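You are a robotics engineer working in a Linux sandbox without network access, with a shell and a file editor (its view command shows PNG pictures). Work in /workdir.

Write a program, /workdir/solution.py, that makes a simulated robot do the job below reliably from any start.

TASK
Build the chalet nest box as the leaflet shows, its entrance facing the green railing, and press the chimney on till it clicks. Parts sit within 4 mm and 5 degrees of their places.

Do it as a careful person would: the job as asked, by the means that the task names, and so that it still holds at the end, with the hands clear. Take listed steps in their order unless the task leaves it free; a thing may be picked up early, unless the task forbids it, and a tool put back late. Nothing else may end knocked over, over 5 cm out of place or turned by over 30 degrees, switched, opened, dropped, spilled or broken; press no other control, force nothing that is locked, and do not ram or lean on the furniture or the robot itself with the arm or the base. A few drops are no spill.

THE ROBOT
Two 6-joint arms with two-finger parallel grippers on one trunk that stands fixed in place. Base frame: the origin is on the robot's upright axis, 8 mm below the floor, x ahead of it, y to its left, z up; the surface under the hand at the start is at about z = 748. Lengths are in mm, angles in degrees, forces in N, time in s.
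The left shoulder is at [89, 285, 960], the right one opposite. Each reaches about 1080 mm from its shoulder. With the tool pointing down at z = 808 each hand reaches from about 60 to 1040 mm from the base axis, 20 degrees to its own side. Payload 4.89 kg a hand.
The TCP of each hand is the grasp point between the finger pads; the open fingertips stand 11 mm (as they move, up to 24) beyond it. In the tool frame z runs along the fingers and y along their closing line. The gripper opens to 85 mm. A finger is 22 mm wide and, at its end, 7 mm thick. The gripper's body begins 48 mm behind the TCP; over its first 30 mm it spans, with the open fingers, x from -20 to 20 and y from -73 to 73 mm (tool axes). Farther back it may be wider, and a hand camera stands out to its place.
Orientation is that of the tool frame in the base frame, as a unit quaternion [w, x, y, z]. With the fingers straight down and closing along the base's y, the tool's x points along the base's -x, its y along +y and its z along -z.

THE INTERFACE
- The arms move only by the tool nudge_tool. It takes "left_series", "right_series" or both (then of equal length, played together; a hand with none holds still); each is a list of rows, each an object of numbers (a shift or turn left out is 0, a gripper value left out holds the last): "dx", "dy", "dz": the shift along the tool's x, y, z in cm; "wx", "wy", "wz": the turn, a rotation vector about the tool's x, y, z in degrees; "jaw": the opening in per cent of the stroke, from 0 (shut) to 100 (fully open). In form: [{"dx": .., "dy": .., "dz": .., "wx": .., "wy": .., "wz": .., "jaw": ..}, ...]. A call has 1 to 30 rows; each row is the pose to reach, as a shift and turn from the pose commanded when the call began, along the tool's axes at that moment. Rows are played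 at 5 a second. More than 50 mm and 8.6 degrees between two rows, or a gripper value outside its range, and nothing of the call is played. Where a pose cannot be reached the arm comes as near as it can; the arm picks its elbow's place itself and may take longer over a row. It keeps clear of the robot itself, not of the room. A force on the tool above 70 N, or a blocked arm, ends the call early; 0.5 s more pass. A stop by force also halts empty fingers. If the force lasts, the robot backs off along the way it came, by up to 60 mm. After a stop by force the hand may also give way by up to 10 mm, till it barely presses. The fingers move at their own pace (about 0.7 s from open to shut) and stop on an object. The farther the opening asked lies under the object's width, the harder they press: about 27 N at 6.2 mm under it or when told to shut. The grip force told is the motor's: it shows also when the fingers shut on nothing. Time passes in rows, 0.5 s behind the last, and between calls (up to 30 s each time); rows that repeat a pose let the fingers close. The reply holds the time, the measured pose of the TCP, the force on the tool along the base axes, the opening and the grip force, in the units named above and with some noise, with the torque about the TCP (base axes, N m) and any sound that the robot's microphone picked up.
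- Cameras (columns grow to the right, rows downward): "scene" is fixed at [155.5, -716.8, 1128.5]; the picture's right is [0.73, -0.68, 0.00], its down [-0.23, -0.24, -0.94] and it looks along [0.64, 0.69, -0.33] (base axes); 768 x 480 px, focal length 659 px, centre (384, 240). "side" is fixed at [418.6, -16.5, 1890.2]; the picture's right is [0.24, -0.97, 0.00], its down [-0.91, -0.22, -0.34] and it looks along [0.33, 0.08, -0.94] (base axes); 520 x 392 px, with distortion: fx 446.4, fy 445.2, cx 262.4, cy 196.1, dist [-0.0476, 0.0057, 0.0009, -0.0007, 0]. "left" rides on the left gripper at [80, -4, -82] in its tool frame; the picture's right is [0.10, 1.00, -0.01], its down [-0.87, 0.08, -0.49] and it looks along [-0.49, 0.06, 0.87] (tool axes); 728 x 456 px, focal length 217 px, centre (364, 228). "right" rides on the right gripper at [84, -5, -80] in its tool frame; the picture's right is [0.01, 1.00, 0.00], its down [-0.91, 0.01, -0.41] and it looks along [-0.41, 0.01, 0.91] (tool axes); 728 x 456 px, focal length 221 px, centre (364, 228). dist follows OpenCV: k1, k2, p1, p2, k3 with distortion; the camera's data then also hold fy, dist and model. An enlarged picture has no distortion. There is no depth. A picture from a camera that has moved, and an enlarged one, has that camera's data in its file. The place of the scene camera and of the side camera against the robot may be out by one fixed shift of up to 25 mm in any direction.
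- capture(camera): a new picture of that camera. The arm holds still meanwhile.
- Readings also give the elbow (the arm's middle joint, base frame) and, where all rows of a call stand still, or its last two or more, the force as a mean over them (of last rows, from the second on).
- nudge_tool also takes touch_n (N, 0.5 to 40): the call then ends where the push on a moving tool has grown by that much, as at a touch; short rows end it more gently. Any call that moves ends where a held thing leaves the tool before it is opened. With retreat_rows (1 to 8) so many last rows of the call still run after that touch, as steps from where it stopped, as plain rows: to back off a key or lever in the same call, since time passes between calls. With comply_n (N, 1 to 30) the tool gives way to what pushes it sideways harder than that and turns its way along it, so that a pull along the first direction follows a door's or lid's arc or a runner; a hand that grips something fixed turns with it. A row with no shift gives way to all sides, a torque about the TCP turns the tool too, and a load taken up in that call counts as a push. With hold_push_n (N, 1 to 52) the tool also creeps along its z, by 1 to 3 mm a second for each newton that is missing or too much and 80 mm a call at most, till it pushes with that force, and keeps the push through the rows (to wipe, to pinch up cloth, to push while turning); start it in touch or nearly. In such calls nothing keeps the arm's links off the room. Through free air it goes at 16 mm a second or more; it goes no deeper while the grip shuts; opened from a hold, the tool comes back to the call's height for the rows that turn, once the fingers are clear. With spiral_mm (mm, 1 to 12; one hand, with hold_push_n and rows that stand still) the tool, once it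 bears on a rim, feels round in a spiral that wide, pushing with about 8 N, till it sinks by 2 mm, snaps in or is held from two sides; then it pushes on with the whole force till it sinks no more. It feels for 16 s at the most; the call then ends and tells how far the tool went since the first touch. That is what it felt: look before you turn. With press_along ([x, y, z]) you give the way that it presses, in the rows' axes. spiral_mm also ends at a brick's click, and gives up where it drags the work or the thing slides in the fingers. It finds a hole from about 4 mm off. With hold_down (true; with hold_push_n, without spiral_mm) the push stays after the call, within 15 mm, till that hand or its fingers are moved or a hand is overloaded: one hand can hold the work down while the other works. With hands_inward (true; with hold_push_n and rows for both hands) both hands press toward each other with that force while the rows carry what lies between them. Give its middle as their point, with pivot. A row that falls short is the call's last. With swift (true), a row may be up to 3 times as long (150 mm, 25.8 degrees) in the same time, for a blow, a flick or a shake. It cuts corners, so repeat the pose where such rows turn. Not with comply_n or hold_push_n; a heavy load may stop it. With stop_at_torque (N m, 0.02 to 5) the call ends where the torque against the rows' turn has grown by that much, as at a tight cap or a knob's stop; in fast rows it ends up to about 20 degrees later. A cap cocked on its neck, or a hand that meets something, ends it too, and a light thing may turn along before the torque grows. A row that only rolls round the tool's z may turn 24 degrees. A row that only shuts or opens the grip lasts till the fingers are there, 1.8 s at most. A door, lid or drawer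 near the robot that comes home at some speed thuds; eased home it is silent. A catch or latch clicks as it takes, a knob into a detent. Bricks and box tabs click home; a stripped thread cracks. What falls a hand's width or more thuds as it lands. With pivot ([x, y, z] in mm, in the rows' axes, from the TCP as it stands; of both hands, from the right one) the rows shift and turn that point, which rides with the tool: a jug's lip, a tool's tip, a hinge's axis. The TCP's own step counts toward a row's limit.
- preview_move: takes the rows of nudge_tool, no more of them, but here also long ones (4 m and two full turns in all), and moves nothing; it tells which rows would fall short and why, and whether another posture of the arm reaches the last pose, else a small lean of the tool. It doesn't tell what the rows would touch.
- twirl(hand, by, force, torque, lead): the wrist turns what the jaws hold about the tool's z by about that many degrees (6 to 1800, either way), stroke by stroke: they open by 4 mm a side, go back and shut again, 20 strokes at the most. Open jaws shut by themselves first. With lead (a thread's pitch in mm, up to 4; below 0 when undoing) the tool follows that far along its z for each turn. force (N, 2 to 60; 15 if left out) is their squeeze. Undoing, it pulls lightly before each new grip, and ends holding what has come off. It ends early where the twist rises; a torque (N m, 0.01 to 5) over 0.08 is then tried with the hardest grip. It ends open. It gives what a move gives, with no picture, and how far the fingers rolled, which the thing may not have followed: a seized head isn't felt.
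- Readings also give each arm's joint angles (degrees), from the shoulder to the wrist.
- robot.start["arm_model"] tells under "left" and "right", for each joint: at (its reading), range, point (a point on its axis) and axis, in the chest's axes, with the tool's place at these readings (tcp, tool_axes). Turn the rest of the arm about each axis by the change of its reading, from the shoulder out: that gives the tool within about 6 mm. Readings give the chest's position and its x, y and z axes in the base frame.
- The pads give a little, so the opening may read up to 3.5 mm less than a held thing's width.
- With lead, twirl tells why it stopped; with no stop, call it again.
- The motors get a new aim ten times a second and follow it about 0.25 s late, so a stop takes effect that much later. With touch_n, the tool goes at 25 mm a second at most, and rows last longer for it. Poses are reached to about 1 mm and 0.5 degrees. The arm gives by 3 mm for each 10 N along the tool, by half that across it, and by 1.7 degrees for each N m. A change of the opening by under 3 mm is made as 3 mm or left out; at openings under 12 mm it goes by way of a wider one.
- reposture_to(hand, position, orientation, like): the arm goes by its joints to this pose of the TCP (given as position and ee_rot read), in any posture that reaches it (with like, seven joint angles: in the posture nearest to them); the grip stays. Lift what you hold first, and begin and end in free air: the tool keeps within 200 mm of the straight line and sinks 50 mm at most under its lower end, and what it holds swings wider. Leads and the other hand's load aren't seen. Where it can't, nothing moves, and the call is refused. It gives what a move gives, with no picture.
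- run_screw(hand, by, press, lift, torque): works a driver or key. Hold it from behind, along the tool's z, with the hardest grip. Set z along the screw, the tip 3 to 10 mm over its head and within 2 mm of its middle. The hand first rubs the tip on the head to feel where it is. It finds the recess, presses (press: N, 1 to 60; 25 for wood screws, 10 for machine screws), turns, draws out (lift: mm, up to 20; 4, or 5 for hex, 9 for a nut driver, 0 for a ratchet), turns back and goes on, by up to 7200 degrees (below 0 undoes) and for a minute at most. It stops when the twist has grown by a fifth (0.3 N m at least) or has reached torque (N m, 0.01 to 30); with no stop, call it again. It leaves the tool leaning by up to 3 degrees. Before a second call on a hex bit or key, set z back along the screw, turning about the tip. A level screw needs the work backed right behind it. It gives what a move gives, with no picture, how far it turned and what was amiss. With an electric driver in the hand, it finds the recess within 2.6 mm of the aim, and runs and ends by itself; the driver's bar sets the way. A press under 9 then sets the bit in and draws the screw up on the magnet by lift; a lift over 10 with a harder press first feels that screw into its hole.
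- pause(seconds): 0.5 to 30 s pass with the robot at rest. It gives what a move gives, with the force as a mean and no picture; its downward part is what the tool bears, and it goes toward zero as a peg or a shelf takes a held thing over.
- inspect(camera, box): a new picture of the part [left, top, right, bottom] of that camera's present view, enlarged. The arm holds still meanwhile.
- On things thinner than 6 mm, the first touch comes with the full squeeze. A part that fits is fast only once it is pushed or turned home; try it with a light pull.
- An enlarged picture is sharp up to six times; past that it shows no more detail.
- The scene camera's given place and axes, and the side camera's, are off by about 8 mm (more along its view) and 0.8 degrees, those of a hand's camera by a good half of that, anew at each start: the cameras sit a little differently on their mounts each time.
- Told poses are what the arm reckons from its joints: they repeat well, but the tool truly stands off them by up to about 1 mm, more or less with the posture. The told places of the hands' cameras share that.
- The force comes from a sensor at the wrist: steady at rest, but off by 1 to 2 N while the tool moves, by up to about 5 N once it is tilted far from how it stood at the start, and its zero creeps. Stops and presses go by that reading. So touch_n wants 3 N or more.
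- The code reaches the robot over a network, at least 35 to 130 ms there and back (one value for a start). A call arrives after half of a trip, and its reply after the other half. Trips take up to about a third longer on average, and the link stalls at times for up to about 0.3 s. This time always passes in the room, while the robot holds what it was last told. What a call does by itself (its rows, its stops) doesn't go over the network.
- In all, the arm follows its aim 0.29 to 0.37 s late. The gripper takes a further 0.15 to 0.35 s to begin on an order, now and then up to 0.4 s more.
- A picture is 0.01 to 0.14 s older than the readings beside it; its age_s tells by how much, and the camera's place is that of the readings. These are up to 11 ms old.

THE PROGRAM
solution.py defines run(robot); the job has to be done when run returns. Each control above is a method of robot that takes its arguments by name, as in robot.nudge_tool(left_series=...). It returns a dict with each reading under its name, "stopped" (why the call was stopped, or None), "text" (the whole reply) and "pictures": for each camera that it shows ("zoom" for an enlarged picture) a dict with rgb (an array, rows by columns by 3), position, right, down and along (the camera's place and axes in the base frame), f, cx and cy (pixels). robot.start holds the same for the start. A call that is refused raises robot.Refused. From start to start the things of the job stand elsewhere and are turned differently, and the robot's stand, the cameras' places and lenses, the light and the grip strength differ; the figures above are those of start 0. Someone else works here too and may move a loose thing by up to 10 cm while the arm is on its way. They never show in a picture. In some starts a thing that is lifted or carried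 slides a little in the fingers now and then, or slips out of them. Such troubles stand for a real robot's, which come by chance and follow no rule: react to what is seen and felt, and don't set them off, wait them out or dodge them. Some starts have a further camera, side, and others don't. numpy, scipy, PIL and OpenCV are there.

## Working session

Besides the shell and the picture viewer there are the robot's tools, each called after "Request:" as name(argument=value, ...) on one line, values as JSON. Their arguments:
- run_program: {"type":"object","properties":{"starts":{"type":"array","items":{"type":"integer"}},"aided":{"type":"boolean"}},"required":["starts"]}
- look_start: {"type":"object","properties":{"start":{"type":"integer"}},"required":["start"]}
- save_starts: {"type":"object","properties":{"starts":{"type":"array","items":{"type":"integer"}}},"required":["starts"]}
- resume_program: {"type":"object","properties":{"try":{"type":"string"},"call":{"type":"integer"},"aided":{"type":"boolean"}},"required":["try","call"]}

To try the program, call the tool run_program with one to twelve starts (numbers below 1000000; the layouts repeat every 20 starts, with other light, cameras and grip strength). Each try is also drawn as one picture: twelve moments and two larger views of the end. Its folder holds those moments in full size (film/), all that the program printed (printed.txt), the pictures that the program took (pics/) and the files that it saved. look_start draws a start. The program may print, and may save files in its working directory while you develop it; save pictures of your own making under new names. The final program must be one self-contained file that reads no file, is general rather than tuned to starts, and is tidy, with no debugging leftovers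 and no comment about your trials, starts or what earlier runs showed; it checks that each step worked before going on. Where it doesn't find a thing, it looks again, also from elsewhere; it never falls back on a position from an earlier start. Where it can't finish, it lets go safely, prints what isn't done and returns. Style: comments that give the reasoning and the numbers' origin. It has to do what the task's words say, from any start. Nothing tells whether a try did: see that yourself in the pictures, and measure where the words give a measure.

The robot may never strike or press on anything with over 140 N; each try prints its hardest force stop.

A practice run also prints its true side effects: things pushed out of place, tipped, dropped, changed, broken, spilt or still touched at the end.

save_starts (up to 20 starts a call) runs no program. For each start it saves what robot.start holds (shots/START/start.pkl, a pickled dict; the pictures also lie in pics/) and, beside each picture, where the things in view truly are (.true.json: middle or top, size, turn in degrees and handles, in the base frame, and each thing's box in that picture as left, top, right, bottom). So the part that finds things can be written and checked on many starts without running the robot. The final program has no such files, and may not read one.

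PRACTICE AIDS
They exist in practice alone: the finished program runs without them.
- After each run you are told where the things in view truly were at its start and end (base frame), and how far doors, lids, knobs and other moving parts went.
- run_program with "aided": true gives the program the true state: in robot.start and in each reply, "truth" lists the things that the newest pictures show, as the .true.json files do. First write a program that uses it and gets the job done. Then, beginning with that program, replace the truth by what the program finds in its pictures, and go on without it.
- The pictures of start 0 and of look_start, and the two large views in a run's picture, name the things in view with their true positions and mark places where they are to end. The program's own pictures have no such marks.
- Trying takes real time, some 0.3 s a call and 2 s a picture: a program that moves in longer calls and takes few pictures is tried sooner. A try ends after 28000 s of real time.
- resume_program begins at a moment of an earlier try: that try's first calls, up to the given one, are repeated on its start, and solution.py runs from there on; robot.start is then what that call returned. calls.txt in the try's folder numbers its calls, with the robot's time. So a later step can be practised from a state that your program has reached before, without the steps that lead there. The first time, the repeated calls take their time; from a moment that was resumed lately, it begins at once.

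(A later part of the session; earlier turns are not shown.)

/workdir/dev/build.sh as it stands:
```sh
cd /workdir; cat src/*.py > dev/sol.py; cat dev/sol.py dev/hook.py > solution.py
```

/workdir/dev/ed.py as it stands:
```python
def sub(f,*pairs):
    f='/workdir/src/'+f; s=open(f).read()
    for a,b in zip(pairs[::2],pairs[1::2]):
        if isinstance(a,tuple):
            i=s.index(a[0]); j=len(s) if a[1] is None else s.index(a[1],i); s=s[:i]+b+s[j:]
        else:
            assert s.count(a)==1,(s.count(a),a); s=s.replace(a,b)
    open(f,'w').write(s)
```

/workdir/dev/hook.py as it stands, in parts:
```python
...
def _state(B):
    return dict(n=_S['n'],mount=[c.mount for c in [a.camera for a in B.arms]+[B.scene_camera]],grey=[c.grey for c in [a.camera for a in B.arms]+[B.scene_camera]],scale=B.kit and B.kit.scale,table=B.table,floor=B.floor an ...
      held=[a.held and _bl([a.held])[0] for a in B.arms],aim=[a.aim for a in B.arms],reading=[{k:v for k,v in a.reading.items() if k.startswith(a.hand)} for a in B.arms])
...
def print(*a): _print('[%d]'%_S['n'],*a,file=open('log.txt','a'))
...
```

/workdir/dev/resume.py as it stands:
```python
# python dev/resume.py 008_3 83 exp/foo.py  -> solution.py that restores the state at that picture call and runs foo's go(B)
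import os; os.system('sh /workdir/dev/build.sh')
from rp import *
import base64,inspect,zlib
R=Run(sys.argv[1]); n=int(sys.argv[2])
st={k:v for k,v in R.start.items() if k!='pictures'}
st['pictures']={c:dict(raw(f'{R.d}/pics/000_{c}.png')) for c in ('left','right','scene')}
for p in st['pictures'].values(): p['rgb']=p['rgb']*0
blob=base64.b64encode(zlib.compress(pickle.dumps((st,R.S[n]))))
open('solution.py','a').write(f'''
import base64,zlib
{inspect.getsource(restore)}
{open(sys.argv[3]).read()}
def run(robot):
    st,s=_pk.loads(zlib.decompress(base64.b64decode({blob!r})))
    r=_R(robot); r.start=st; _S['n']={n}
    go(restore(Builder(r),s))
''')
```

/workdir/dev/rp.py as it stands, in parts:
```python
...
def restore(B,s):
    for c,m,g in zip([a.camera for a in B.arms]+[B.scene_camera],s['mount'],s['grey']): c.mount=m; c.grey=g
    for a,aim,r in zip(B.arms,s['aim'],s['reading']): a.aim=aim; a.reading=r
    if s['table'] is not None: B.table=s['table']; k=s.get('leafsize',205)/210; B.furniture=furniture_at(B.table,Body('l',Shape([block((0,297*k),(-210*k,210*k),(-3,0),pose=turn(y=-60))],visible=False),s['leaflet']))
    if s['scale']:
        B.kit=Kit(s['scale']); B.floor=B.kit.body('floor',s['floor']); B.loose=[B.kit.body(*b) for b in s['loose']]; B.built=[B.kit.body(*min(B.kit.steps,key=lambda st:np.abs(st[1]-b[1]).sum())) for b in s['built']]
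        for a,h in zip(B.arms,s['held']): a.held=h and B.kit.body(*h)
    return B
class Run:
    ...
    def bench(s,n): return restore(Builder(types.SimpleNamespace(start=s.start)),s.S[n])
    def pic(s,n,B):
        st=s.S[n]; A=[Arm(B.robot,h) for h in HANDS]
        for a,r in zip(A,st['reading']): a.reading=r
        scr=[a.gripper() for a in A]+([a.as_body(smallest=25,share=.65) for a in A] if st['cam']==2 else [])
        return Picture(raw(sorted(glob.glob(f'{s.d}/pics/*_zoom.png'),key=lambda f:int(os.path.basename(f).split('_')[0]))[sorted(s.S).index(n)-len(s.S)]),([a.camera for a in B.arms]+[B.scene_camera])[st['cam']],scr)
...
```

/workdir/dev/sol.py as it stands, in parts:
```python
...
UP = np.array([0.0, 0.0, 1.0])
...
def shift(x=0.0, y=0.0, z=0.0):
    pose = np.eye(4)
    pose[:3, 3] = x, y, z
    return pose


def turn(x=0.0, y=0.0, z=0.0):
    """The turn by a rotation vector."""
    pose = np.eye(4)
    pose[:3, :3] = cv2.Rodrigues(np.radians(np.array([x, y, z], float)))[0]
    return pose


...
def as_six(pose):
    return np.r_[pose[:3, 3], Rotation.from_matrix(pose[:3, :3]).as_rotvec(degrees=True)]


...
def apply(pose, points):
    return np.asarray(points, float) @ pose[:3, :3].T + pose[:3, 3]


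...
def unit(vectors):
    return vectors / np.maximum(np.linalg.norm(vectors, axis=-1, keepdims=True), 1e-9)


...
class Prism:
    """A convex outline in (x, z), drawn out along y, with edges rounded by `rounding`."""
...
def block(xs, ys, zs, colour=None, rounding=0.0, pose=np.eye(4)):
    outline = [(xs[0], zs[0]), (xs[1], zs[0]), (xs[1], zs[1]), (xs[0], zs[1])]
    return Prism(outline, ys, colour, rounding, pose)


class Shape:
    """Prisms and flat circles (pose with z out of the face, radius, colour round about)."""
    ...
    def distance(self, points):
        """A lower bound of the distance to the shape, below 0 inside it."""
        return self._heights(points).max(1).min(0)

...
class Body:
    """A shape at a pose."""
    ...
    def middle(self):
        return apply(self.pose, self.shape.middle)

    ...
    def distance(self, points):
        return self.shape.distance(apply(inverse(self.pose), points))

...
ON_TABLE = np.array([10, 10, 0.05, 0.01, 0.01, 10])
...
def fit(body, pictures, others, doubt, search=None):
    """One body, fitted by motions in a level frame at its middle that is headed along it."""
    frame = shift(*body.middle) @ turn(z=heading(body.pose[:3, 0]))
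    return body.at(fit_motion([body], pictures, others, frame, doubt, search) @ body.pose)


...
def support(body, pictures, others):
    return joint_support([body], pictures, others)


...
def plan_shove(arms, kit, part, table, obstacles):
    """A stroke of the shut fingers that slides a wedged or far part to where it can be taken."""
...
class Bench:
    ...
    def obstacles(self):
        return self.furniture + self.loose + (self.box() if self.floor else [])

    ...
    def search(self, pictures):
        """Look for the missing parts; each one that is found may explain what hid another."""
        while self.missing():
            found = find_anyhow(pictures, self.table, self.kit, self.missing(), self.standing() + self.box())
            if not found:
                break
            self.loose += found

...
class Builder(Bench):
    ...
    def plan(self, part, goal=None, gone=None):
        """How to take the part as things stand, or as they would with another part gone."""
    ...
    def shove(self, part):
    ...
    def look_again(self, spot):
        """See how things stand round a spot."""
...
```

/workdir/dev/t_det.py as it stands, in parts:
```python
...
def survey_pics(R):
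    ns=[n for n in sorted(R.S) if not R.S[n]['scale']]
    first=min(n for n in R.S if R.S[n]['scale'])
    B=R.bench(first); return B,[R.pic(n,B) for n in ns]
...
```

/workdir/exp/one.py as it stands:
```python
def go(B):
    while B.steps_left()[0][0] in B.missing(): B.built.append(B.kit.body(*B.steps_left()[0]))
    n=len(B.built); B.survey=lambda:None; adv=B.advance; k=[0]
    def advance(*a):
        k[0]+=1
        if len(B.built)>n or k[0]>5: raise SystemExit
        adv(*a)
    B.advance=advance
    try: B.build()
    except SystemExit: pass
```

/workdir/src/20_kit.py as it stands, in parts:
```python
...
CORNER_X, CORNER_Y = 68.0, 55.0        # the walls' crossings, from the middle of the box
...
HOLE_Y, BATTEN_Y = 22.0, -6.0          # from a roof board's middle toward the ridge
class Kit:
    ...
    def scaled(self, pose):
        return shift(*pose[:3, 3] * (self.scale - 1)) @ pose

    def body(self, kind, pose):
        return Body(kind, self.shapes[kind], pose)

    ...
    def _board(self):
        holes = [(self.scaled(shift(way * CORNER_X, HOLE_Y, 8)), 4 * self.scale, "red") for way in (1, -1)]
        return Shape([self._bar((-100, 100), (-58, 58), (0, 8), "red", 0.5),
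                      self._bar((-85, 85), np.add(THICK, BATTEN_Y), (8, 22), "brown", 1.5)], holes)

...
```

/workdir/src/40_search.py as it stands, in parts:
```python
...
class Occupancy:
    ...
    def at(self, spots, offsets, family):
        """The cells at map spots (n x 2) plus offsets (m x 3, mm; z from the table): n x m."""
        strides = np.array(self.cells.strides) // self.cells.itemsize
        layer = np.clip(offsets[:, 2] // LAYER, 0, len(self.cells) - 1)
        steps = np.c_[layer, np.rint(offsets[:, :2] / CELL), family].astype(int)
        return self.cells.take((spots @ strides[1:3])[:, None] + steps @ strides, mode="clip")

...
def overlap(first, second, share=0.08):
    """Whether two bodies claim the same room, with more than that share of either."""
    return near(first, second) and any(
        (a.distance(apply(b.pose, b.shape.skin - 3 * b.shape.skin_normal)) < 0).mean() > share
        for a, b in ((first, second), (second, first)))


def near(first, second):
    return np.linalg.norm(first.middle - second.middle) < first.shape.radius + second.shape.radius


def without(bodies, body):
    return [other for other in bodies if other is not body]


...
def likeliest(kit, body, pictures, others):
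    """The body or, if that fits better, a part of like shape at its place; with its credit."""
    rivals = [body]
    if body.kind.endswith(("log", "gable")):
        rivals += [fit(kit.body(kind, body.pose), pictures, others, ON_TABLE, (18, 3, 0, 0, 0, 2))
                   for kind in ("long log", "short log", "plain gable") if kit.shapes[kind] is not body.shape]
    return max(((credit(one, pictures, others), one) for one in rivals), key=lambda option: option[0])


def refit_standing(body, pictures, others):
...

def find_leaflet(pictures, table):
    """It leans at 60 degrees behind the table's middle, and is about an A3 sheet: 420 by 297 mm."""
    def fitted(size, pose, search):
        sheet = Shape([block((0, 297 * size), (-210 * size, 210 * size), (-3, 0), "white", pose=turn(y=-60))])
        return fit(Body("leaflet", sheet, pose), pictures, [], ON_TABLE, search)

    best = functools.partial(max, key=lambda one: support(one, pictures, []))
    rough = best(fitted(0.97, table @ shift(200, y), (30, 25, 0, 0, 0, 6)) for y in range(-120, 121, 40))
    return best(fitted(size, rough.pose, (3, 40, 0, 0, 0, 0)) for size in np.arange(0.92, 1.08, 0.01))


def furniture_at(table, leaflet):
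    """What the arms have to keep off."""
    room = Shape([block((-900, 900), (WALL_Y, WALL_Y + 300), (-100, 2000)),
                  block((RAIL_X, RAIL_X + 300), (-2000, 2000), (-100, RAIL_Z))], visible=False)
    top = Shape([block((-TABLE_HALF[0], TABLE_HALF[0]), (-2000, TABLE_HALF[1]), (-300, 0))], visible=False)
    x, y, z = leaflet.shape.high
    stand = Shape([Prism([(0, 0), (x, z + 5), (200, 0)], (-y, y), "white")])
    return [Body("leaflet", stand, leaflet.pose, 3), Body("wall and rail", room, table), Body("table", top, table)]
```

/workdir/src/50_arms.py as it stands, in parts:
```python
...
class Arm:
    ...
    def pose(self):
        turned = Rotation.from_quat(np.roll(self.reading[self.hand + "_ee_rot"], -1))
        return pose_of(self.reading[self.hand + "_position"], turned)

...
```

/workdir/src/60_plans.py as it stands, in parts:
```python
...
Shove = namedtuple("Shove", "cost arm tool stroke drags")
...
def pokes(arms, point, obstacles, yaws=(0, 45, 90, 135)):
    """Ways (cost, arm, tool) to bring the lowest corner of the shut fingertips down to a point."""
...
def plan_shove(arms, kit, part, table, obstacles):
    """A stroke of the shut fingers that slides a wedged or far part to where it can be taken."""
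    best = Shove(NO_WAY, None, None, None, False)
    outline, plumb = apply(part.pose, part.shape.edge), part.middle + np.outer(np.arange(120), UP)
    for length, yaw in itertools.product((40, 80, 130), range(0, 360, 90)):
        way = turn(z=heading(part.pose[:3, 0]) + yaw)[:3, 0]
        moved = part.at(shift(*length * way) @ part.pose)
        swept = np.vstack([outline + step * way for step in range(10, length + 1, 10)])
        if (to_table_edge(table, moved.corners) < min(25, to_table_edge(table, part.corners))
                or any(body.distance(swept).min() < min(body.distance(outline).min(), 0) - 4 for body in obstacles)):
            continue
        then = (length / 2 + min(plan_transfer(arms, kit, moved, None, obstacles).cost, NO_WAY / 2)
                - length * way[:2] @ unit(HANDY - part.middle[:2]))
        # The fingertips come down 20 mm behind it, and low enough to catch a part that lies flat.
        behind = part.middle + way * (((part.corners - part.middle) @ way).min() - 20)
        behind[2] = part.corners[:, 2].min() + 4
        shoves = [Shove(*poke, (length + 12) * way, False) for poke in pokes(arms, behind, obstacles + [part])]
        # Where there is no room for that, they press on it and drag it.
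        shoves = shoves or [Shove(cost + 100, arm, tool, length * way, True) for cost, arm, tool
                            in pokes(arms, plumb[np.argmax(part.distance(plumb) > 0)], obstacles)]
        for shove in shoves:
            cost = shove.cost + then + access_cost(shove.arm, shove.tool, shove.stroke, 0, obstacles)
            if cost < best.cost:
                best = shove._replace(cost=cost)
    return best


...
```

View /workdir/v/a.jpg

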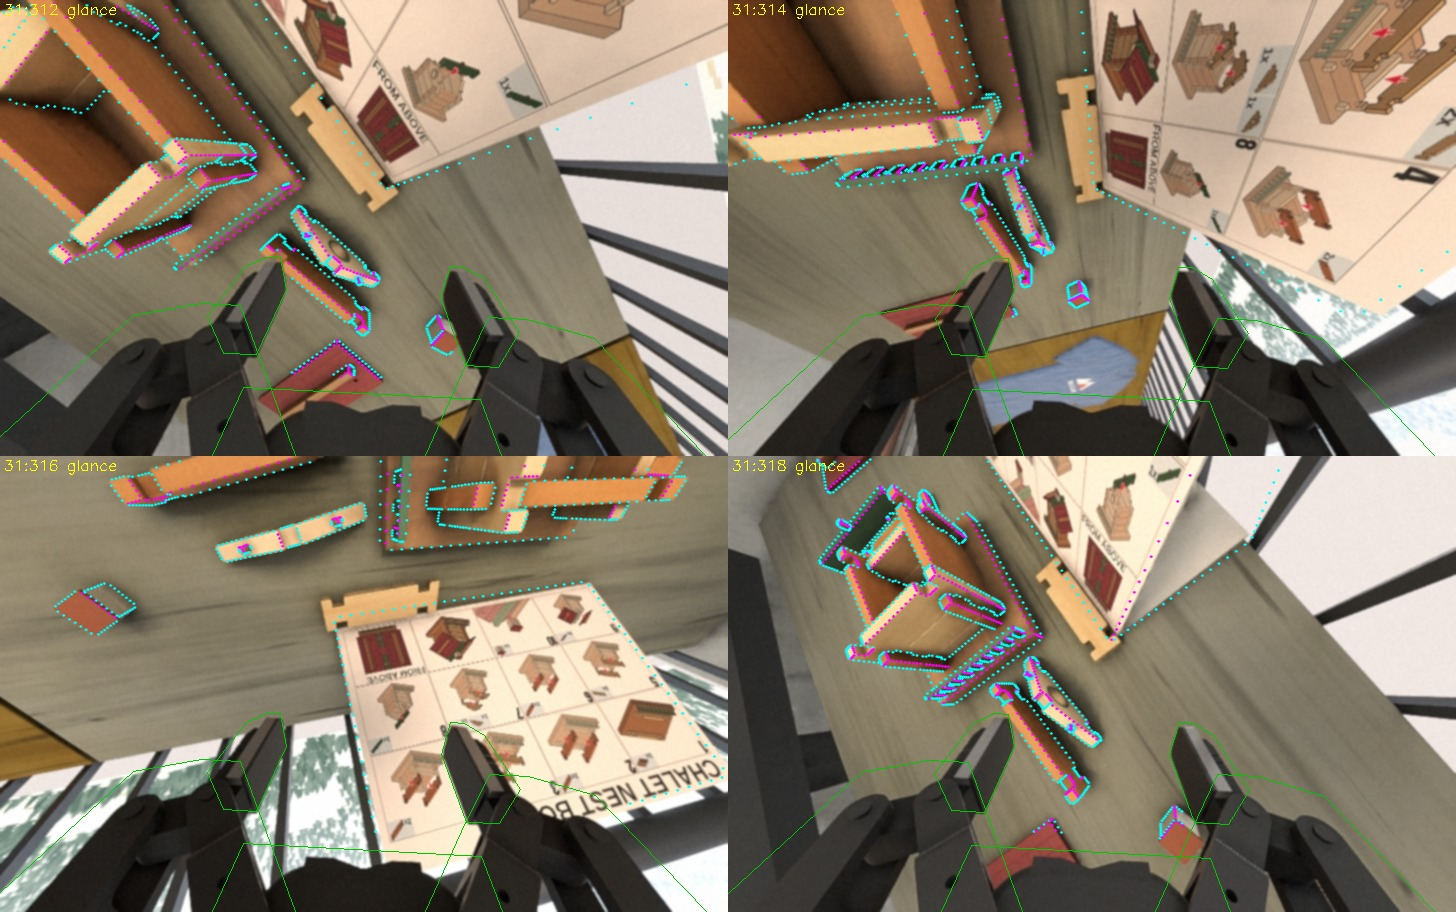

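```bash
cd /workdir && python - <<'E'
import sys; sys.path.insert(0,'dev')
from ed import sub
sub('20_kit.py','''        holes = [(self.scaled(shift(way * CORNER_X, HOLE_Y, 8)), 4 * self.scale, "red") for way in (1, -1)]
''','''        holes = [(self.scaled(shift(way * CORNER_X, HOLE_Y) @ face), 4 * self.scale, "red")
                 for way in (1, -1) for face in (shift(z=8), turn(x=180))]
''')
sub('40_search.py','''if kit.shapes[kind] is not body.shape]
''','''if kit.shapes[kind] is not body.shape]
    if body.kind == "roof board":    # from below, only its holes tell which way round it lies
        rivals.append(body.at(body.pose @ turn(z=180)))
''',
('def find_leaflet','    best = functools'),'''def find_leaflet(pictures, table):
    """It leans at 60 degrees behind the table's middle, its foot 5 mm up, and is about an A3 sheet."""
    def fitted(size, pose, search):
        sheet = block((0, 303 * size), (-209 * size, 209 * size), (-3, 0), "white", pose=shift(z=5) @ turn(y=-60))
        return fit(Body("leaflet", Shape([sheet]), pose), pictures, [], ON_TABLE, search)

''',
'''    stand = Shape([Prism([(0, 0), (x, z + 5), (200, 0)], (-y, y), "white")])''',
'''    stand = Shape([Prism([(0, 0), (0, 5), (x, z), (200, 0)], (-y, y), "white")])''')
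s=open('dev/rp.py').read()
s=s.replace("k=s.get('leafsize',205)/210;","k=s.get('leafsize',205)/209;").replace("block((0,297*k),(-210*k,210*k),(-3,0),pose=turn(y=-60))","block((0,303*k),(-209*k,209*k),(-3,0),pose=shift(z=5)@turn(y=-60))")
open('dev/rp.py','w').write(s)
E
sh dev/build.sh; cat dev/t_surv.py; ls runs | tr '\n' ' '
```

```text
from t_det import *
from multiprocessing import Pool
def one(a):
    R=Run(a); B0,P=survey_pics(R); n0=len(B0.missing()); q=list(P); B=B0; B.loose=[]; B.floor=B.kit=None
    for x in B.arms: x.camera.mount=np.eye(4); x.go=lambda *a,**k:None
    B.look=lambda arm:q.pop(0); B.look_over_table=lambda ys:[q.pop(0) for _ in list(q)]; B.set_up_scene_camera=lambda:None
    t=time.process_time(); B.survey(); s={}
    for p in B.loose: s.setdefault(p.kind,[]).append(credit(p,best_pictures(P,p,4),without(B.standing(),p)+B.box()))
    return '%s was %d missing %s cpu %.0f '%(a[5:],n0,B.missing(),time.process_time()-t)+' '.join('%s %.2f'%(k[:5],min(v)) for k,v in sorted(s.items()))
if __name__=='__main__':
    D=[x for a in sys.argv[1:] for x in sorted(glob.glob('runs/'+(a.replace('_','_start') if '_' in a else a+'_*')))]
    with Pool(2) as P:
        for r in P.imap(one,D): print(r,flush=True)
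002_start0 003_start0 004_start19 005_start0 005_start1 005_start2 005_start28 005_start29 005_start3 005_start30 005_start31 005_start4 005_start5 005_start6 005_start7 006_start0 007_start1 007_start4 008_start0 008_start1 008_start10 008_start14 008_start2 008_start3 008_start6 008_start8 009_start3 010_start1 011_start6 012_start0 012_start3 012_start4 012_start8 013_start0 014_start0 014_start3 015_start3 016_start3 017_start3 018_start10 018_start11 018_start14 018_start2 018_start3 018_start4 018_start6 018_start8 019_start10 020_start1 020_start10 020_start12 020_start13 020_start5 020_start7 020_start8 020_start9 021_start15 021_start16 021_start17 021_start18 021_start19 021_start24 021_start30 021_start31 026_start106 026_start110 026_start114 026_start141 026_start146 026_start153 026_start155 026_start158 026_start169 026_start17 026_start171 026_start172 027_start24 028_start24 029_start24 030_start24 031_start31 
```

```bash
cd /workdir && cat > dev/t_leaf.py <<'E'
from t_det import *
from multiprocessing import Pool
def one(a):
    R=Run(a); B,P=survey_pics(R); L=find_leaflet(P[:12],B.table); T=true_T(R.n) if 0 else None
    return a[5:],as_six(inverse(B.table)@B.furniture[0].pose)[[0,1,2,5]],as_six(inverse(B.table)@L.pose)[[0,1,2,5]],'%.2f %.2f kit %.3f'%(L.shape.high[1]/209,support(L,P[:12],[]),B.kit.scale)
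if __name__=='__main__':
    D=[x for a in sys.argv[1:] for x in sorted(glob.glob('runs/'+(a.replace('_','_start') if '_' in a else a+'_*')))]
    with Pool(2) as P:
        for r in P.imap(one,D): print(*r,flush=True)
E
python dev/t_leaf.py 021 026
```

```text
021_start15 [197.3 -11.2  -2.2  -2.5] [194.6  14.6  -0.   -2.5] 1.06 0.49 kit 0.998
021_start16 [196.4  -9.2  -0.    0.5] [193.7  -4.9  -0.1   0.5] 0.95 0.72 kit 0.966
021_start17 [211.3  -6.3  -6.2  -0.3] [206.6  -5.7  -0.2  -0.4] 0.99 0.64 kit 0.954
021_start18 [198.9   0.9   1.1   0.4] [197.    0.    0.1   0.4] 0.99 0.67 kit 0.998
021_start19 [206.5  -4.8  -0.5  -0.1] [203.8   0.2  -0.   -0.1] 0.94 0.63 kit 1.048
021_start24 [207.5   0.2   0.7  -0.1] [205.5   0.5   0.1  -0.3] 0.93 0.66 kit 1.028
021_start30 [201.9 -23.3  -2.4   2.4] [198.5 -23.8  -0.    2.5] 0.97 0.71 kit 0.959
021_start31 [204.5  -0.5  -1.8  -0.2] [200.8   0.4  -0.   -0.3] 0.97 0.69 kit 1.044
026_start106 [199.5   1.5   1.5   0.3] [197.    0.    0.1   0.4] 1.00 0.64 kit 1.078
026_start110 [201.7 -23.5  -1.1   2.5] [197.8 -29.5  -0.    2.4] 0.94 0.67 kit 0.959
026_start114 [192.1 -54.1  -1.6  -0.8] [189.4 -53.   -0.   -0.9] 0.95 0.73 kit 0.978
026_start141 [207.4   0.2  -3.2   0. ] [204.5   0.4  -0.1   0.1] 0.93 0.68 kit 0.990
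026_start146 [199.7   1.3  -0.3   0.3] [196.8   0.    0.    0.3] 1.00 0.68 kit 1.079
026_start153 [196.3  17.5  -2.5   1. ] [194.3  15.9  -0.1   0.9] 0.99 0.72 kit 0.996
026_start155 [197.1 -11.2  -3.8  -2.6] [191.9 -12.   -0.1  -2.3] 0.93 0.60 kit 0.998
026_start158 [199.8  -1.1  -0.3  -0.1] [197.9   0.2   0.   -0.4] 0.99 0.72 kit 0.999
026_start169 [206.5  25.3   5.3   1.2] [205.   27.    0.1   1.2] 0.96 0.63 kit 0.939
026_start17 [211.2  -5.4  -0.8  -0.3] [208.   -5.6   0.   -0.3] 0.99 0.70 kit 0.956
026_start171 [204.   -1.4  -1.   -0.1] [201.2  -0.2   0.   -0.2] 0.97 0.69 kit 1.045
026_start172 [213.1   2.3  -2.9  -0.3] [209.5  -2.4  -0.1  -0.6] 0.98 0.66 kit 0.991
```

```bash
cd /workdir && python - <<'E'
import sys; sys.path.insert(0,'dev')
from ed import sub
sub('40_search.py','''    return near(first, second) and any(
''','''    if second.kind == "leaflet":    # a flat part can slide a centimetre under its foot
        share = 0.35
    return near(first, second) and any(
''')
E
sh dev/build.sh; cat > /tmp/t.py <<'E'
import sys; sys.path.insert(0,'dev')
from rp import *
R=Run('031_31')
B=R.bench(318); P=[R.pic(n,B) for n in sorted(R.S) if 310<n<=318]
B.furniture[0].pose=B.table@shift(200.8,.4)@turn(z=-.3)
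B.search(P); p=B.loose[-1]; print(p.kind,p.middle,p.pose[2,:3])
print(B.plan(p)[:2]); s=plan_shove(B.arms,B.kit,p,B.table,without(B.obstacles(),p)); print(s.cost,s.arm and s.arm.hand,s.tool,s.stroke,s.drags)
E
python /tmp/t.py; cat src/50_arms.py
```

```text
short log [913.3 -56.1 751.7] [-0. -1.  0.]
(1000.0, None)
1000.0 None None None False
# ======================================================================================
# The arms: what they reach, the room they take up, and how they are moved
# ======================================================================================

STROKE = 85.0
MOST_STRETCH = 808.0    # of 817 mm with a straight elbow: 17 degrees of bend are left
MOST_ROLL = 168.0       # the last joint ends at 175 degrees


class Trouble(Exception):
    """A step has not worked.  `spot` is where things may no longer be as they were."""

    def __init__(self, message, spot=None):
        super().__init__(message)
        self.spot = spot


def hand_spheres(gap):
    """Spheres (x, y, z, radius) round the fingers, knuckles, body and camera, in the tool frame."""
    inner, tip = gap / 2, fingertip(gap)
    # Small ones mark a finger's corners: it is 7 mm thick at the tip, 13.5 mm from 7 mm behind it.
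    half = [(x, inner + out - 1, tip - back - 1, 1.2) for x in (-10, -3.5, 3.5, 10)
            for out, back in ((2, 0), (7, 0), (13, 7), (13.5, 20), (13.5, 33))]
    half += [(0, inner + 7, tip - 15, 6.5), (0, inner + 16, tip - 52, 18),
             (0, inner / 2 + 44, tip / 2 - 62, 13), (0, 55, -70, 19), (0, 20, -68, 19)]
    middle = [(0, 0, -120, 42), (0, 0, -160, 42), (0, 0, -200, 45), (-45, 0, -103, 25),
              (55, -4, -105, 15), (92, -4, -95, 28)]
    return np.vstack([half, np.array(half) * [1, -1, 1, 1], middle])


class Arm:
    """One arm.  Its geometry takes single tool poses as well as arrays of them."""

    def __init__(self, robot, hand):
        self.robot, self.hand, self.side = robot, hand, SIDE[hand]
        self.camera = Camera()
        model = robot.start["arm_model"][hand]
        self.base = np.add(robot.start["chest position"], model["point"][0])
        self.reading = robot.start
        self.aim = self.pose    # the pose last commanded, from which rows are counted
        self.held = None        # a body whose pose is given in the tool frame
        self.skew = 0.0         # by how many degrees it may stand askew between the pads
        self.clicks = 0

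    # The links' lengths and offsets below are those between the joint axes of the arm model.

    def _wrist(self, poses):
        """The wrist's centre from the base, the axis of shoulder and elbow, and the fifth axis."""
        wrist = poses[..., :3, 3] - 242 * poses[..., :3, 2] - self.base
        away = np.maximum(np.hypot(wrist[..., 0], wrist[..., 1]), 135)
        azimuth = np.arctan2(wrist[..., 1], wrist[..., 0]) + self.side * np.arcsin(134 / away)
        across = np.stack([-np.sin(azimuth), np.cos(azimuth), 0 * azimuth], -1)
        return wrist, self.side * across, unit(np.cross(poses[..., :3, 2], across))

    def stretch(self, poses):
        """The distance that upper arm and forearm have to span."""
        wrist, outward, fifth = self._wrist(poses)
        return np.linalg.norm(wrist - 100 * fifth + 134 * outward, axis=-1)

    def roll(self, poses):
        fifth = self._wrist(poses)[2]
        return np.degrees(np.arctan2(dot(fifth, poses[..., :3, 1]), -dot(fifth, poses[..., :3, 0])))

    def reaches(self, poses):
        return (self.stretch(poses) < MOST_STRETCH) & (np.abs(self.roll(poses)) < MOST_ROLL)

    def posed(self, position, pointing, roll):
        """The tool's pose from where it points and the angle of the last joint."""
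        pose = shift(*position) @ turn(*swing(-UP, pointing)) @ turn(y=180)
        return pose @ turn(z=roll - self.roll(pose))

    def spheres(self, poses, gap):
        """Centres (poses x spheres x 3) and radii of spheres round hand, wrist and forearm."""
        hand = hand_spheres(gap)
        wrist, outward, fifth = self._wrist(poses)
        knee = wrist - 100 * fifth
        end = knee + 134 * outward
        span = np.linalg.norm(end, axis=-1, keepdims=True)
        along = np.minimum((span ** 2 + 425 ** 2 - 392 ** 2) / (2 * span), 425)
        elbow = (along * end + np.sqrt(425 ** 2 - along ** 2) * np.cross(end, self.side * outward)) / span
        links = [wrist, knee] + [end + share * (elbow - end) for share in np.linspace(0, 1, 6)]
        centres = hand[:, :3] @ poses[:, :3, :3].transpose(0, 2, 1) + poses[:, None, :3, 3]
        return (np.concatenate([centres, np.stack(links, 1) + self.base], 1),
                np.r_[hand[:, 3], 68, 68, 68, 55, 55, 55, 60, 75])

    def clearance(self, poses, gap, obstacles, held=None):
        """The least distance from the obstacles at each of the poses."""
        centres, radii = self.spheres(poses, gap)
        if held is not None:
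            points = apply(held.pose, held.shape.edge[::2])
            points = points @ poses[:, :3, :3].transpose(0, 2, 1) + poses[:, None, :3, 3]
            centres, radii = np.concatenate([centres, points], 1), np.r_[radii, np.zeros(points.shape[1])]
        radii = np.broadcast_to(radii, centres.shape[:2])
        gaps = np.full(radii.shape, 60.0)
        for body in obstacles:
            close = np.linalg.norm(centres - body.middle, axis=2) < body.shape.radius + radii + gaps
            gaps[close] = np.minimum(gaps[close], body.distance(centres[close]) - radii[close])
        return gaps.min(1)

    def as_body(self, pose=None, smallest=5.0, grown=0.0, share=1.0):
        """Cubes round the arm's spheres, of those from a radius on; at a share of 0.65, of their outline."""
        pose = self.pose if pose is None else pose
        centres, radii = self.spheres(pose[None], self.gap)
        cubes = [block(*np.c_[centre - half, centre + half]) for centre, half in
                 zip(apply(inverse(pose), centres[0, radii >= smallest]), share * radii[radii >= smallest] + grown)]
        return Body("arm", Shape(cubes, visible=False), pose)

    def load(self):
        """The held part, in the base frame."""
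        return self.held.at(self.pose @ self.held.pose)

    def gripper(self):
        return Body("gripper", gripper_shape(self.gap), self.pose, margin=2.5)

    def way(self, start, goal, step=45.0, angle=8.0):
        """Poses along a straight line, on which the last joint never passes its stop."""
        rolls = self.roll(start), self.roll(goal)
        count = int(np.linalg.norm(goal[:3, 3] - start[:3, 3]) / step) + 1
        while True:
            poses = np.array([self.posed(blend[:, 3], blend[:, 2], roll) for blend, roll in
                              zip(np.linspace(start[:3], goal[:3], count + 1), np.linspace(*rolls, count + 1))])
            turns = Rotation.from_matrix(poses[1:, :3, :3] @ poses[:-1, :3, :3].transpose(0, 2, 1))
            excess = np.degrees(turns.magnitude().max()) / angle
            if excess <= 1:
                return poses[1:]
            count = int(count * min(excess, 4)) + 1

    @property
    def pose(self):
        turned = Rotation.from_quat(np.roll(self.reading[self.hand + "_ee_rot"], -1))
        return pose_of(self.reading[self.hand + "_position"], turned)

    @property
    def gap(self):
        return self.reading[self.hand + "_finger_gap"]

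    @property
    def force(self):
        return np.array(self.reading[self.hand + "_force"])

    @property
    def moment(self):
        """About the TCP, in N mm."""
        return 1000 * np.array(self.reading[self.hand + "_moment"])

    def play(self, poses, gap=None, **options):
        """Go through the poses, a row each.  Returns why the arm stopped early, or None."""
        for first in range(0, len(poses), 20):    # 20 rows turn by less than 180 degrees
            rows = []
            for pose in poses[first:first + 20]:
                six = as_six(inverse(self.aim) @ pose) / [10, 10, 10, 1, 1, 1]
                rows.append(dict(zip(("dx", "dy", "dz", "wx", "wy", "wz"), six.tolist())))
                if gap is not None:
                    rows[-1]["jaw"] = float(100 * gap / STROKE)
            self.reading = self.robot.nudge_tool(**{self.hand + "_series": rows}, **options)
            stopped = self.reading["stopped"]
            self.clicks += len(re.findall(r"heard.*(snap|click)", self.reading["text"]))
            if self.held and ("left the tool" in (stopped or "") or self.gap < 5):
                part, self.held, self.aim = self.load(), None, self.pose
                raise Trouble(f"the {part.kind} slipped out of the fingers", part.middle)
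            if stopped:    # the commanded pose then lies on the line, as far along as the tool got
                line = unit(pose[:3, 3] - self.aim[:3, 3])
                pose = shift(*line * dot(self.pose[:3, 3] - pose[:3, 3], line)) @ pose
            # The joints stick by up to 1 mm and half a degree, which is no error of the aim.
            miss = as_six(inverse(pose) @ self.pose)
            lost = np.abs(miss / [3, 3, 3, 1.2, 1.2, 1.2]).max() > 1 and np.linalg.norm(self.force) < 10
            self.aim = pose @ motion(miss * (1 if lost else 0.1))
            if stopped:
                return stopped
        return None

    def go(self, goal, step=45.0, gap=None, **options):
        return self.play(self.way(self.aim, goal, step), gap, **options)

    def move(self, goal, step=45.0):
        """Go where nothing should be in the way."""
        if self.go(goal, step):
            raise Trouble(self.reading["stopped"], self.pose[:3, 3])

    def grip(self, gap):
        self.play([self.aim], gap)
```

```bash
cd /workdir && python - <<'E'
import sys; sys.path.insert(0,'dev')
from ed import sub
sub('60_plans.py','''    outline, plumb = apply(part.pose, part.shape.edge), part.middle + np.outer(np.arange(120), UP)
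''','''    outline, across = apply(part.pose, part.shape.edge), unit(np.cross(part.pose[:3, 0], UP))
    plumbs = [part.middle + aside * across + np.outer(np.arange(120, -1, -1), UP) for aside in (0, 12, -12)]
    presses = [poke for plumb in plumbs for top in plumb[part.distance(plumb) < 0][:1]
               for poke in pokes(arms, top, obstacles)]
''',
'''        shoves = shoves or [Shove(cost + 100, arm, tool, length * way, True) for cost, arm, tool
                            in pokes(arms, plumb[np.argmax(part.distance(plumb) > 0)], obstacles)]
''','''        shoves = shoves or [Shove(cost + 100, arm, tool, length * way, True) for cost, arm, tool in presses]
''')
E
sh dev/build.sh; python /tmp/t.py
```

```text
short log [913.3 -56.1 751.7] [-0. -1.  0.]
(1000.0, None)
376.6369857601332 right [[ -0.9  -0.4   0.2 907.7]
 [ -0.4   0.9   0.1 -55.7]
 [ -0.2   0.   -1.  784. ]
 [  0.    0.    0.    1. ]] [ 15.  -78.6   0. ] True
```

```bash
cd /workdir && sed -i "s|s\['leaflet'\]))|s['leaflet']@shift(0 if 'v2' in s else -3)))|" dev/rp.py && sed -i "s|return dict(n=_S\['n'\],|return dict(v2=1,n=_S['n'],|" dev/hook.py && python dev/resume.py 021_31 288 exp/one.py
```

```text
(no output)
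```

Request:
resume_program(try="021_start31", call=288, aided=true)

```text
start 31: the program ran to its end; ended at 561 s after 40 calls; force stops 0; side effects: none; picture: runs/032_start31/film.png
truly, at the start (base frame, mm): nest box floor middle [734.0, 41.0, 771.0], turned 7.0 degrees; long log middle [544.0, 11.0, 765.0], turned 56.0 degrees; long log middle [660.0, 230.0, 765.0], turned 5.0 degrees; short log middle [642.0, 433.0, 765.0], turned 178.0 degrees; short log middle [787.0, 282.0, 765.0], turned 88.0 degrees; long log middle [633.0, 269.0, 765.0], turned 7.0 degrees; long log middle [792.0, -200.0, 765.0], turned -72.0 degrees; short log middle [889.0, -195.0, 765.0], turned -79.0 degrees; short log middle [617.0, -257.0, 765.0], turned -9.0 degrees; long log middle [653.0, 377.0, 765.0], turned -4.0 degrees; long log middle [1033.0, -180.0, 765.0], turned 16.0 degrees; entrance gable middle [839.0, -163.0, 775.0], turned -72.0 degrees; plain gable middle [620.0, 172.0, 775.0], turned 19.0 degrees; ridge beam middle [575.0, 315.0, 767.0], turned 6.0 degrees; roof board middle [616.0, 537.0, 755.0], turned -98.0 degrees; roof board middle [666.0, -399.0, 755.0], turned 105.0 degrees
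truly, at the end (base frame, mm): nest box floor middle [734.0, 41.0, 771.0], turned 7.0 degrees; long log middle [790.0, 64.0, 834.0], turned -83.0 degrees; long log middle [658.0, 260.0, 751.0], turned 4.0 degrees; short log middle [724.0, 127.0, 813.0], turned -173.0 degrees; short log middle [741.0, -14.0, 855.0], turned -173.0 degrees; long log middle [675.0, 49.0, 792.0], turned -83.0 degrees; long log middle [793.0, -199.0, 765.0], turned -73.0 degrees; short log middle [724.0, 127.0, 855.0], turned -173.0 degrees; short log middle [741.0, -14.0, 813.0], turned 7.0 degrees; long log middle [789.0, 63.0, 792.0], turned -83.0 degrees; long log middle [675.0, 50.0, 834.0], turned 97.0 degrees; entrance gable middle [839.0, -163.0, 775.0], turned -72.0 degrees; plain gable middle [607.0, 207.0, 759.0], turned 21.0 degrees; ridge beam middle [575.0, 315.0, 767.0], turned 6.0 degrees; roof board middle [616.0, 537.0, 755.0], turned -98.0 degrees; roof board middle [666.0, -399.0, 755.0], turned 105.0 degrees
```

```bash
cd /workdir && cut -c1-220 runs/032*/log.txt | head -70
```

```text
[288] GET_AT short log [922.5 -54.6 764.9]
[296] the short log had to be pushed free; going on from there
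[305]   confirm 0.05 [ 1.3 -0.4 -6.6  0.  -5.3 -0.3] box 0.61 NOT BUILT
[305] stock: missing [] new [('short log', array([910., -56., 765.]), array([-0.,  0.,  1.]), '0.77')] gone []
[306]   confirm 0.78 [ 0.1  0.1  0.1  0.5 -0.  -0.2] box 0.60 
[306] PICK short log [910.3 -56.3 765.2] right cost 97 pitch -0 lean 8 gap 37 [ 0.  -0.  52.2]
[309]   sight True 0.74 0.40 0.34
[311]   sight True 0.78 0.40 0.29
[314]   picked d [ 0.8 -0.6 -0.3  0.  -0.   0.1] gap 14.8 sup 0.29
[317]   meas floor [-0.6 -0.1  0.3  0. ] held [-1.  -0.3  0.2 -0.   0.  -0. ] sup 0.81 box 0.68
[320]   meas floor [ 0.  -0.  -0.1 -0. ] held [ 0.   0.3 -0.1 -0.  -0.  -0. ] sup 0.79 box 0.66
[323]   down [-0.7 -0.2  0.1  0.1 -0.   0.1] aim [0. 0. 0.] F [-0.1 -0.3  5.3] [ True  True]
[328]   confirm 0.84 [ 0.1  0.2 -0.3  0.  -0.1  0.1] box 0.64 
```

```bash
cd /workdir && cat > exp/drag.py <<'E'
def go(B):
    global plan_shove
    for kind,d in (('plain gable',[-60,-20,0]),('long log',[50,5,0])):
        p=min([b for b in B.loose if b.kind==kind],key=lambda b:b.middle[2])
        plumb=p.middle+np.outer(np.arange(120,-1,-1),UP); top=plumb[p.distance(plumb)<0][0]
        c,arm,tool=min(pokes(B.arms,top,without(B.obstacles(),p)),key=lambda o:o[0])
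        print(kind,p.middle,p.pose[2,:3],c,arm.hand)
        plan_shove=lambda *a:Shove(0,arm,tool,np.array(d,float),True)
        try: B.shove(p)
        except Trouble as t: B.look_again(t.spot)
E
python dev/resume.py 021_31 288 exp/drag.py
```

```text
(no output)
```

Request:
resume_program(try="021_start31", call=288, aided=true)

```text
start 31: the program ran to its end; ended at 531 s after 29 calls; force stops 0; side effects: none; picture: runs/033_start31/film.png
truly, at the start (base frame, mm): nest box floor middle [734.0, 41.0, 771.0], turned 7.0 degrees; long log middle [544.0, 11.0, 765.0], turned 56.0 degrees; long log middle [660.0, 230.0, 765.0], turned 5.0 degrees; short log middle [642.0, 433.0, 765.0], turned 178.0 degrees; short log middle [787.0, 282.0, 765.0], turned 88.0 degrees; long log middle [633.0, 269.0, 765.0], turned 7.0 degrees; long log middle [792.0, -200.0, 765.0], turned -72.0 degrees; short log middle [889.0, -195.0, 765.0], turned -79.0 degrees; short log middle [617.0, -257.0, 765.0], turned -9.0 degrees; long log middle [653.0, 377.0, 765.0], turned -4.0 degrees; long log middle [1033.0, -180.0, 765.0], turned 16.0 degrees; entrance gable middle [839.0, -163.0, 775.0], turned -72.0 degrees; plain gable middle [620.0, 172.0, 775.0], turned 19.0 degrees; ridge beam middle [575.0, 315.0, 767.0], turned 6.0 degrees; roof board middle [616.0, 537.0, 755.0], turned -98.0 degrees; roof board middle [666.0, -399.0, 755.0], turned 105.0 degrees
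truly, at the end (base frame, mm): nest box floor middle [734.0, 41.0, 771.0], turned 7.0 degrees; long log middle [790.0, 64.0, 834.0], turned -83.0 degrees; long log middle [707.0, 265.0, 751.0], turned 4.0 degrees; short log middle [724.0, 127.0, 813.0], turned -173.0 degrees; short log middle [741.0, -14.0, 855.0], turned -173.0 degrees; long log middle [675.0, 49.0, 792.0], turned -83.0 degrees; long log middle [793.0, -199.0, 765.0], turned -73.0 degrees; short log middle [922.0, -55.0, 765.0], turned -81.0 degrees; short log middle [741.0, -14.0, 813.0], turned 7.0 degrees; long log middle [789.0, 63.0, 792.0], turned -83.0 degrees; long log middle [675.0, 50.0, 834.0], turned 97.0 degrees; entrance gable middle [839.0, -163.0, 775.0], turned -72.0 degrees; plain gable middle [576.0, 192.0, 751.0], turned 19.0 degrees; ridge beam middle [575.0, 315.0, 767.0], turned 6.0 degrees; roof board middle [616.0, 537.0, 755.0], turned -98.0 degrees; roof board middle [666.0, -399.0, 755.0], turned 105.0 degrees
```

```bash
cd /workdir && cut -c1-260 runs/033*/log.txt | head -70
```

```text
[288] plain gable [607.3 206.3 759.5] [ 0.  -1.   0.3] 6.673797109645539 left
[303] stock: missing [] new [('plain gable', array([575., 192., 752.]), array([0., 1., 0.]), '0.65')] gone []
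[304]   confirm 0.72 [-0.2 -0.6  0.4 -0.  -0.1 -0.2] box 0.65 
[304] long log [657.1 259.5 751.6] [ 0. -1.  0.] 5.066409210807231 left
[317] stock: missing [] new [('long log', array([707., 265., 752.]), array([0., 1., 0.]), '0.61')] gone []
```

```bash
cd /workdir && python dev/resume.py 021_24 584 exp/one.py
```

```text
(no output)
```

Request:
resume_program(try="021_start24", call=584, aided=true)

```text
start 24: the program ran to its end; ended at 1050 s after 49 calls; force stops 0; side effects: none; picture: runs/034_start24/film.png
truly, at the start (base frame, mm): nest box floor middle [594.0, 20.0, 763.0], turned 170.0 degrees; long log middle [721.0, -211.0, 756.0], turned -83.0 degrees; long log middle [845.0, 201.0, 756.0], turned 85.0 degrees; short log middle [768.0, -84.0, 756.0], turned -25.0 degrees; short log middle [623.0, 177.0, 756.0], turned -16.0 degrees; long log middle [637.0, 251.0, 756.0], turned -13.0 degrees; long log middle [697.0, 291.0, 756.0], turned -16.0 degrees; short log middle [596.0, -159.0, 756.0], turned -2.0 degrees; short log middle [800.0, -436.0, 756.0], turned -27.0 degrees; long log middle [663.0, 374.0, 756.0], turned -18.0 degrees; long log middle [809.0, 431.0, 756.0], turned -1.0 degrees; entrance gable middle [773.0, -194.0, 767.0], turned -94.0 degrees; plain gable middle [479.0, -268.0, 767.0], turned -27.0 degrees; ridge beam middle [809.0, 261.0, 759.0], turned -101.0 degrees; roof board middle [558.0, 488.0, 747.0], turned -83.0 degrees; roof board middle [582.0, -430.0, 747.0], turned -54.0 degrees
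truly, at the end (base frame, mm): nest box floor middle [594.0, 20.0, 763.0], turned 170.0 degrees; long log middle [648.0, -5.0, 865.0], turned -100.0 degrees; long log middle [536.0, 15.0, 783.0], turned 80.0 degrees; short log middle [604.0, 74.0, 804.0], turned -11.0 degrees; short log middle [579.0, -64.0, 804.0], turned -10.0 degrees; long log middle [536.0, 16.0, 824.0], turned -100.0 degrees; long log middle [536.0, 15.0, 865.0], turned 80.0 degrees; short log middle [580.0, -63.0, 845.0], turned 170.0 degrees; short log middle [605.0, 74.0, 845.0], turned 170.0 degrees; long log middle [648.0, -5.0, 783.0], turned -100.0 degrees; long log middle [648.0, -5.0, 824.0], turned 80.0 degrees; entrance gable middle [605.0, 74.0, 896.0], turned 170.0 degrees; plain gable middle [580.0, -64.0, 896.0], turned -10.0 degrees; ridge beam middle [592.0, 5.0, 936.0], turned 80.0 degrees; roof board middle [526.0, 18.0, 899.0], turned 170.0 degrees; roof board middle [659.0, -6.0, 899.0], turned -10.0 degrees
```

```bash
cd /workdir && cut -c1-220 runs/034*/log.txt | head -60; python dev/resume.py 021_18 437 exp/one.py
```

```text
[584] PICK roof board [383.2  15.1 746.7] right cost 1298 pitch -0 lean -32 gap 27 [-117.5    0.     4.1]
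[587]   sight False 0.57 0.86
[589] the roof board was not to be had where it had been; going on from there
[599] stock: missing [] new [('roof board', array([383.,  15., 747.]), array([ 0., -0., -1.]), '0.85')] gone []
[599] PICK roof board [383.   15.  747.1] right cost 1287 pitch -0 lean -32 gap 27 [117.5  -0.    4.1]
[602]   sight True 0.81 0.52
[604]   sight True 0.84 0.60
[608]   picked d [-0.2  0.3  0.7 -0.  -0.   0. ] gap 8.1 sup 0.60
[608] HAND_OVER
[622]   meas floor [-0.4  0.1  0.1 -0.2] held [-0.3  0.3  0.2 -0.   0.  -0. ] sup 0.82 box 0.54
[625]   meas floor [ 0.2 -0.3 -0.2 -0.5] held [ 0.3 -0.3  0.2 -0.  -0.2 -0. ] sup 0.77 box 0.78
[628]   down [ 0.5  0.2  0.   0.1  0.  -0.1] aim [ 0.  0. -0.] F [-4.   0.5  3.8] [ True  True]
[633]   confirm 0.86 [-0.1 -0.3 -0.4  0.1 -0.  -0.2] box 0.80 
```

Request:
resume_program(try="021_start18", call=437, aided=true)

```text
start 18: the program ran to its end; ended at 725 s after 24 calls; force stops 0; side effects: none; picture: runs/035_start18/film.png
truly, at the start (base frame, mm): nest box floor middle [566.0, 119.0, 759.0], turned -167.0 degrees; long log middle [706.0, -114.0, 753.0], turned -107.0 degrees; long log middle [886.0, -168.0, 753.0], turned -144.0 degrees; short log middle [591.0, 276.0, 753.0], turned 11.0 degrees; short log middle [597.0, 442.0, 753.0], turned 171.0 degrees; long log middle [780.0, -77.0, 753.0], turned 87.0 degrees; long log middle [590.0, 357.0, 753.0], turned 2.0 degrees; short log middle [565.0, -157.0, 753.0], turned -15.0 degrees; short log middle [522.0, 389.0, 753.0], turned 9.0 degrees; long log middle [567.0, -64.0, 753.0], turned -175.0 degrees; long log middle [756.0, 410.0, 753.0], turned -107.0 degrees; entrance gable middle [734.0, 184.0, 763.0], turned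 -93.0 degrees; plain gable middle [509.0, -223.0, 763.0], turned -174.0 degrees; ridge beam middle [456.0, 489.0, 755.0], turned 6.0 degrees; roof board middle [700.0, 577.0, 744.0], turned -80.0 degrees; roof board middle [604.0, -348.0, 744.0], turned 23.0 degrees
truly, at the end (base frame, mm): nest box floor middle [566.0, 119.0, 759.0], turned -167.0 degrees; long log middle [517.0, 92.0, 859.0], turned -76.0 degrees; long log middle [517.0, 92.0, 819.0], turned -77.0 degrees; short log middle [554.0, 171.0, 839.0], turned 13.0 degrees; short log middle [586.0, 39.0, 839.0], turned -167.0 degrees; long log middle [624.0, 118.0, 819.0], turned 103.0 degrees; long log middle [624.0, 118.0, 859.0], turned -76.0 degrees; short log middle [555.0, 171.0, 799.0], turned 13.0 degrees; short log middle [586.0, 39.0, 799.0], turned 13.0 degrees; long log middle [623.0, 118.0, 779.0], turned 103.0 degrees; long log middle [516.0, 92.0, 779.0], turned 103.0 degrees; entrance gable middle [555.0, 171.0, 889.0], turned 13.0 degrees; plain gable middle [586.0, 39.0, 889.0], turned -167.0 degrees; ridge beam middle [570.0, 105.0, 927.0], turned -77.0 degrees; roof board middle [700.0, 577.0, 744.0], turned -80.0 degrees; roof board middle [604.0, -348.0, 744.0], turned 23.0 degrees
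```

```bash
cd /workdir && cut -c1-220 runs/035*/log.txt | head -60; python dev/resume.py 021_15 612 exp/one.py
```

```text
[437] PICK ridge beam [549.5 142.7 856.7] left cost 212 pitch -12 lean 0 gap 26 [86.7 -0.  45.7]
[439]   sight True 0.52
[441]   sight True 0.54
[445]   picked d [-0.1 -0.4  0.3 -0.  -0.  -0. ] gap 13.9 sup 0.54
[448]   meas floor [-0.1 -0.4 -0.2 -0.1] held [-0.6 -0.5 -0.7  0.  -0.1 -0. ] sup 0.73 box 0.65
[451]   meas floor [ 0.3  0.2  0.1 -0. ] held [ 0.7  0.4 -0.   0.  -0.1 -0. ] sup 0.75 box 0.67
[454]   down [-0.7 -0.4  0.8 -0.1  0.4 -0.1] aim [0. 0. 0.] F [-1.8 -0.5  7.2] [False  True]
[457]   meas floor [-0.5  0.  -0.2 -0.1] held [-0.9  0.  -0.4 -0.  -0.1 -0. ] sup 0.69 box 0.68
[461]   confirm 0.86 [ 0.2  0.3  0.4 -0.1  0.  -0.3] box 0.65 
```

Request:
resume_program(try="021_start15", call=612, aided=true)

```text
start 15: the program ran to its end; ended at 1004 s after 21 calls; force stops 0; side effects: none; picture: runs/036_start15/film.png
truly, at the start (base frame, mm): nest box floor middle [750.0, 88.0, 768.0], turned -101.0 degrees; long log middle [732.0, 233.0, 762.0], turned -2.0 degrees; long log middle [807.0, -141.0, 762.0], turned -111.0 degrees; short log middle [728.0, -74.0, 762.0], turned 13.0 degrees; short log middle [1032.0, 366.0, 762.0], turned 64.0 degrees; long log middle [801.0, 322.0, 762.0], turned -5.0 degrees; long log middle [815.0, 494.0, 762.0], turned -167.0 degrees; short log middle [578.0, -42.0, 762.0], turned -158.0 degrees; short log middle [721.0, -253.0, 762.0], turned -69.0 degrees; long log middle [726.0, 380.0, 762.0], turned 168.0 degrees; long log middle [858.0, -113.0, 762.0], turned 73.0 degrees; entrance gable middle [734.0, 294.0, 772.0], turned -12.0 degrees; plain gable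 middle [890.0, -143.0, 772.0], turned -101.0 degrees; ridge beam middle [938.0, 321.0, 764.0], turned -86.0 degrees; roof board middle [915.0, 598.0, 753.0], turned -111.0 degrees; roof board middle [556.0, -322.0, 753.0], turned 172.0 degrees
truly, at the end (base frame, mm): nest box floor middle [750.0, 88.0, 768.0], turned -101.0 degrees; long log middle [752.0, 30.0, 867.0], turned 169.0 degrees; long log middle [752.0, 30.0, 828.0], turned 169.0 degrees; short log middle [697.0, 97.0, 847.0], turned -102.0 degrees; short log middle [830.0, 71.0, 847.0], turned -102.0 degrees; long log middle [775.0, 138.0, 788.0], turned -11.0 degrees; long log middle [753.0, 31.0, 788.0], turned 169.0 degrees; short log middle [830.0, 71.0, 808.0], turned 78.0 degrees; short log middle [697.0, 98.0, 807.0], turned 78.0 degrees; long log middle [774.0, 138.0, 867.0], turned -11.0 degrees; long log middle [774.0, 138.0, 828.0], turned -11.0 degrees; entrance gable middle [696.0, 96.0, 897.0], turned -102.0 degrees; plain gable middle [829.0, 71.0, 897.0], turned -102.0 degrees; ridge beam middle [763.0, 84.0, 936.0], turned -11.0 degrees; roof board middle [776.0, 147.0, 900.0], turned 79.0 degrees; roof board middle [556.0, -322.0, 753.0], turned 172.0 degrees
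```

```bash
cd /workdir && cut -c1-220 runs/036*/log.txt | head -60
```

```text
[612] PICK roof board [760.1 192.7 799.3] left cost 31 pitch -0 lean -4 gap 28 [ 0. -6. 34.]
[614]   sight True 0.85 0.55
[616]   sight True 0.87 0.52
[619]   picked d [-0.   1.  -0.1  0.   0.1  0. ] gap 14.0 sup 0.52
[622]   meas floor [0.2 2.3 0.2 0.7] held [ 0.5  0.6 -0.1  1.2 -0.1 -0. ] sup 0.85 box 0.73
[625]   meas floor [-0.1 -0.2  0.1 -0.5] held [-0.1  0.2 -0.1  0.   0.1 -0.1] sup 0.90 box 0.78
[628]   down [ 0.1  0.6 -0.3  0.1 -0.1 -0.2] aim [0. 0. 0.] F [-0.3  5.1  3.9] [ True  True]
[633]   confirm 0.88 [ 0.4 -0.7 -0.2  0.1  0.4  0.9] box 0.61 
```

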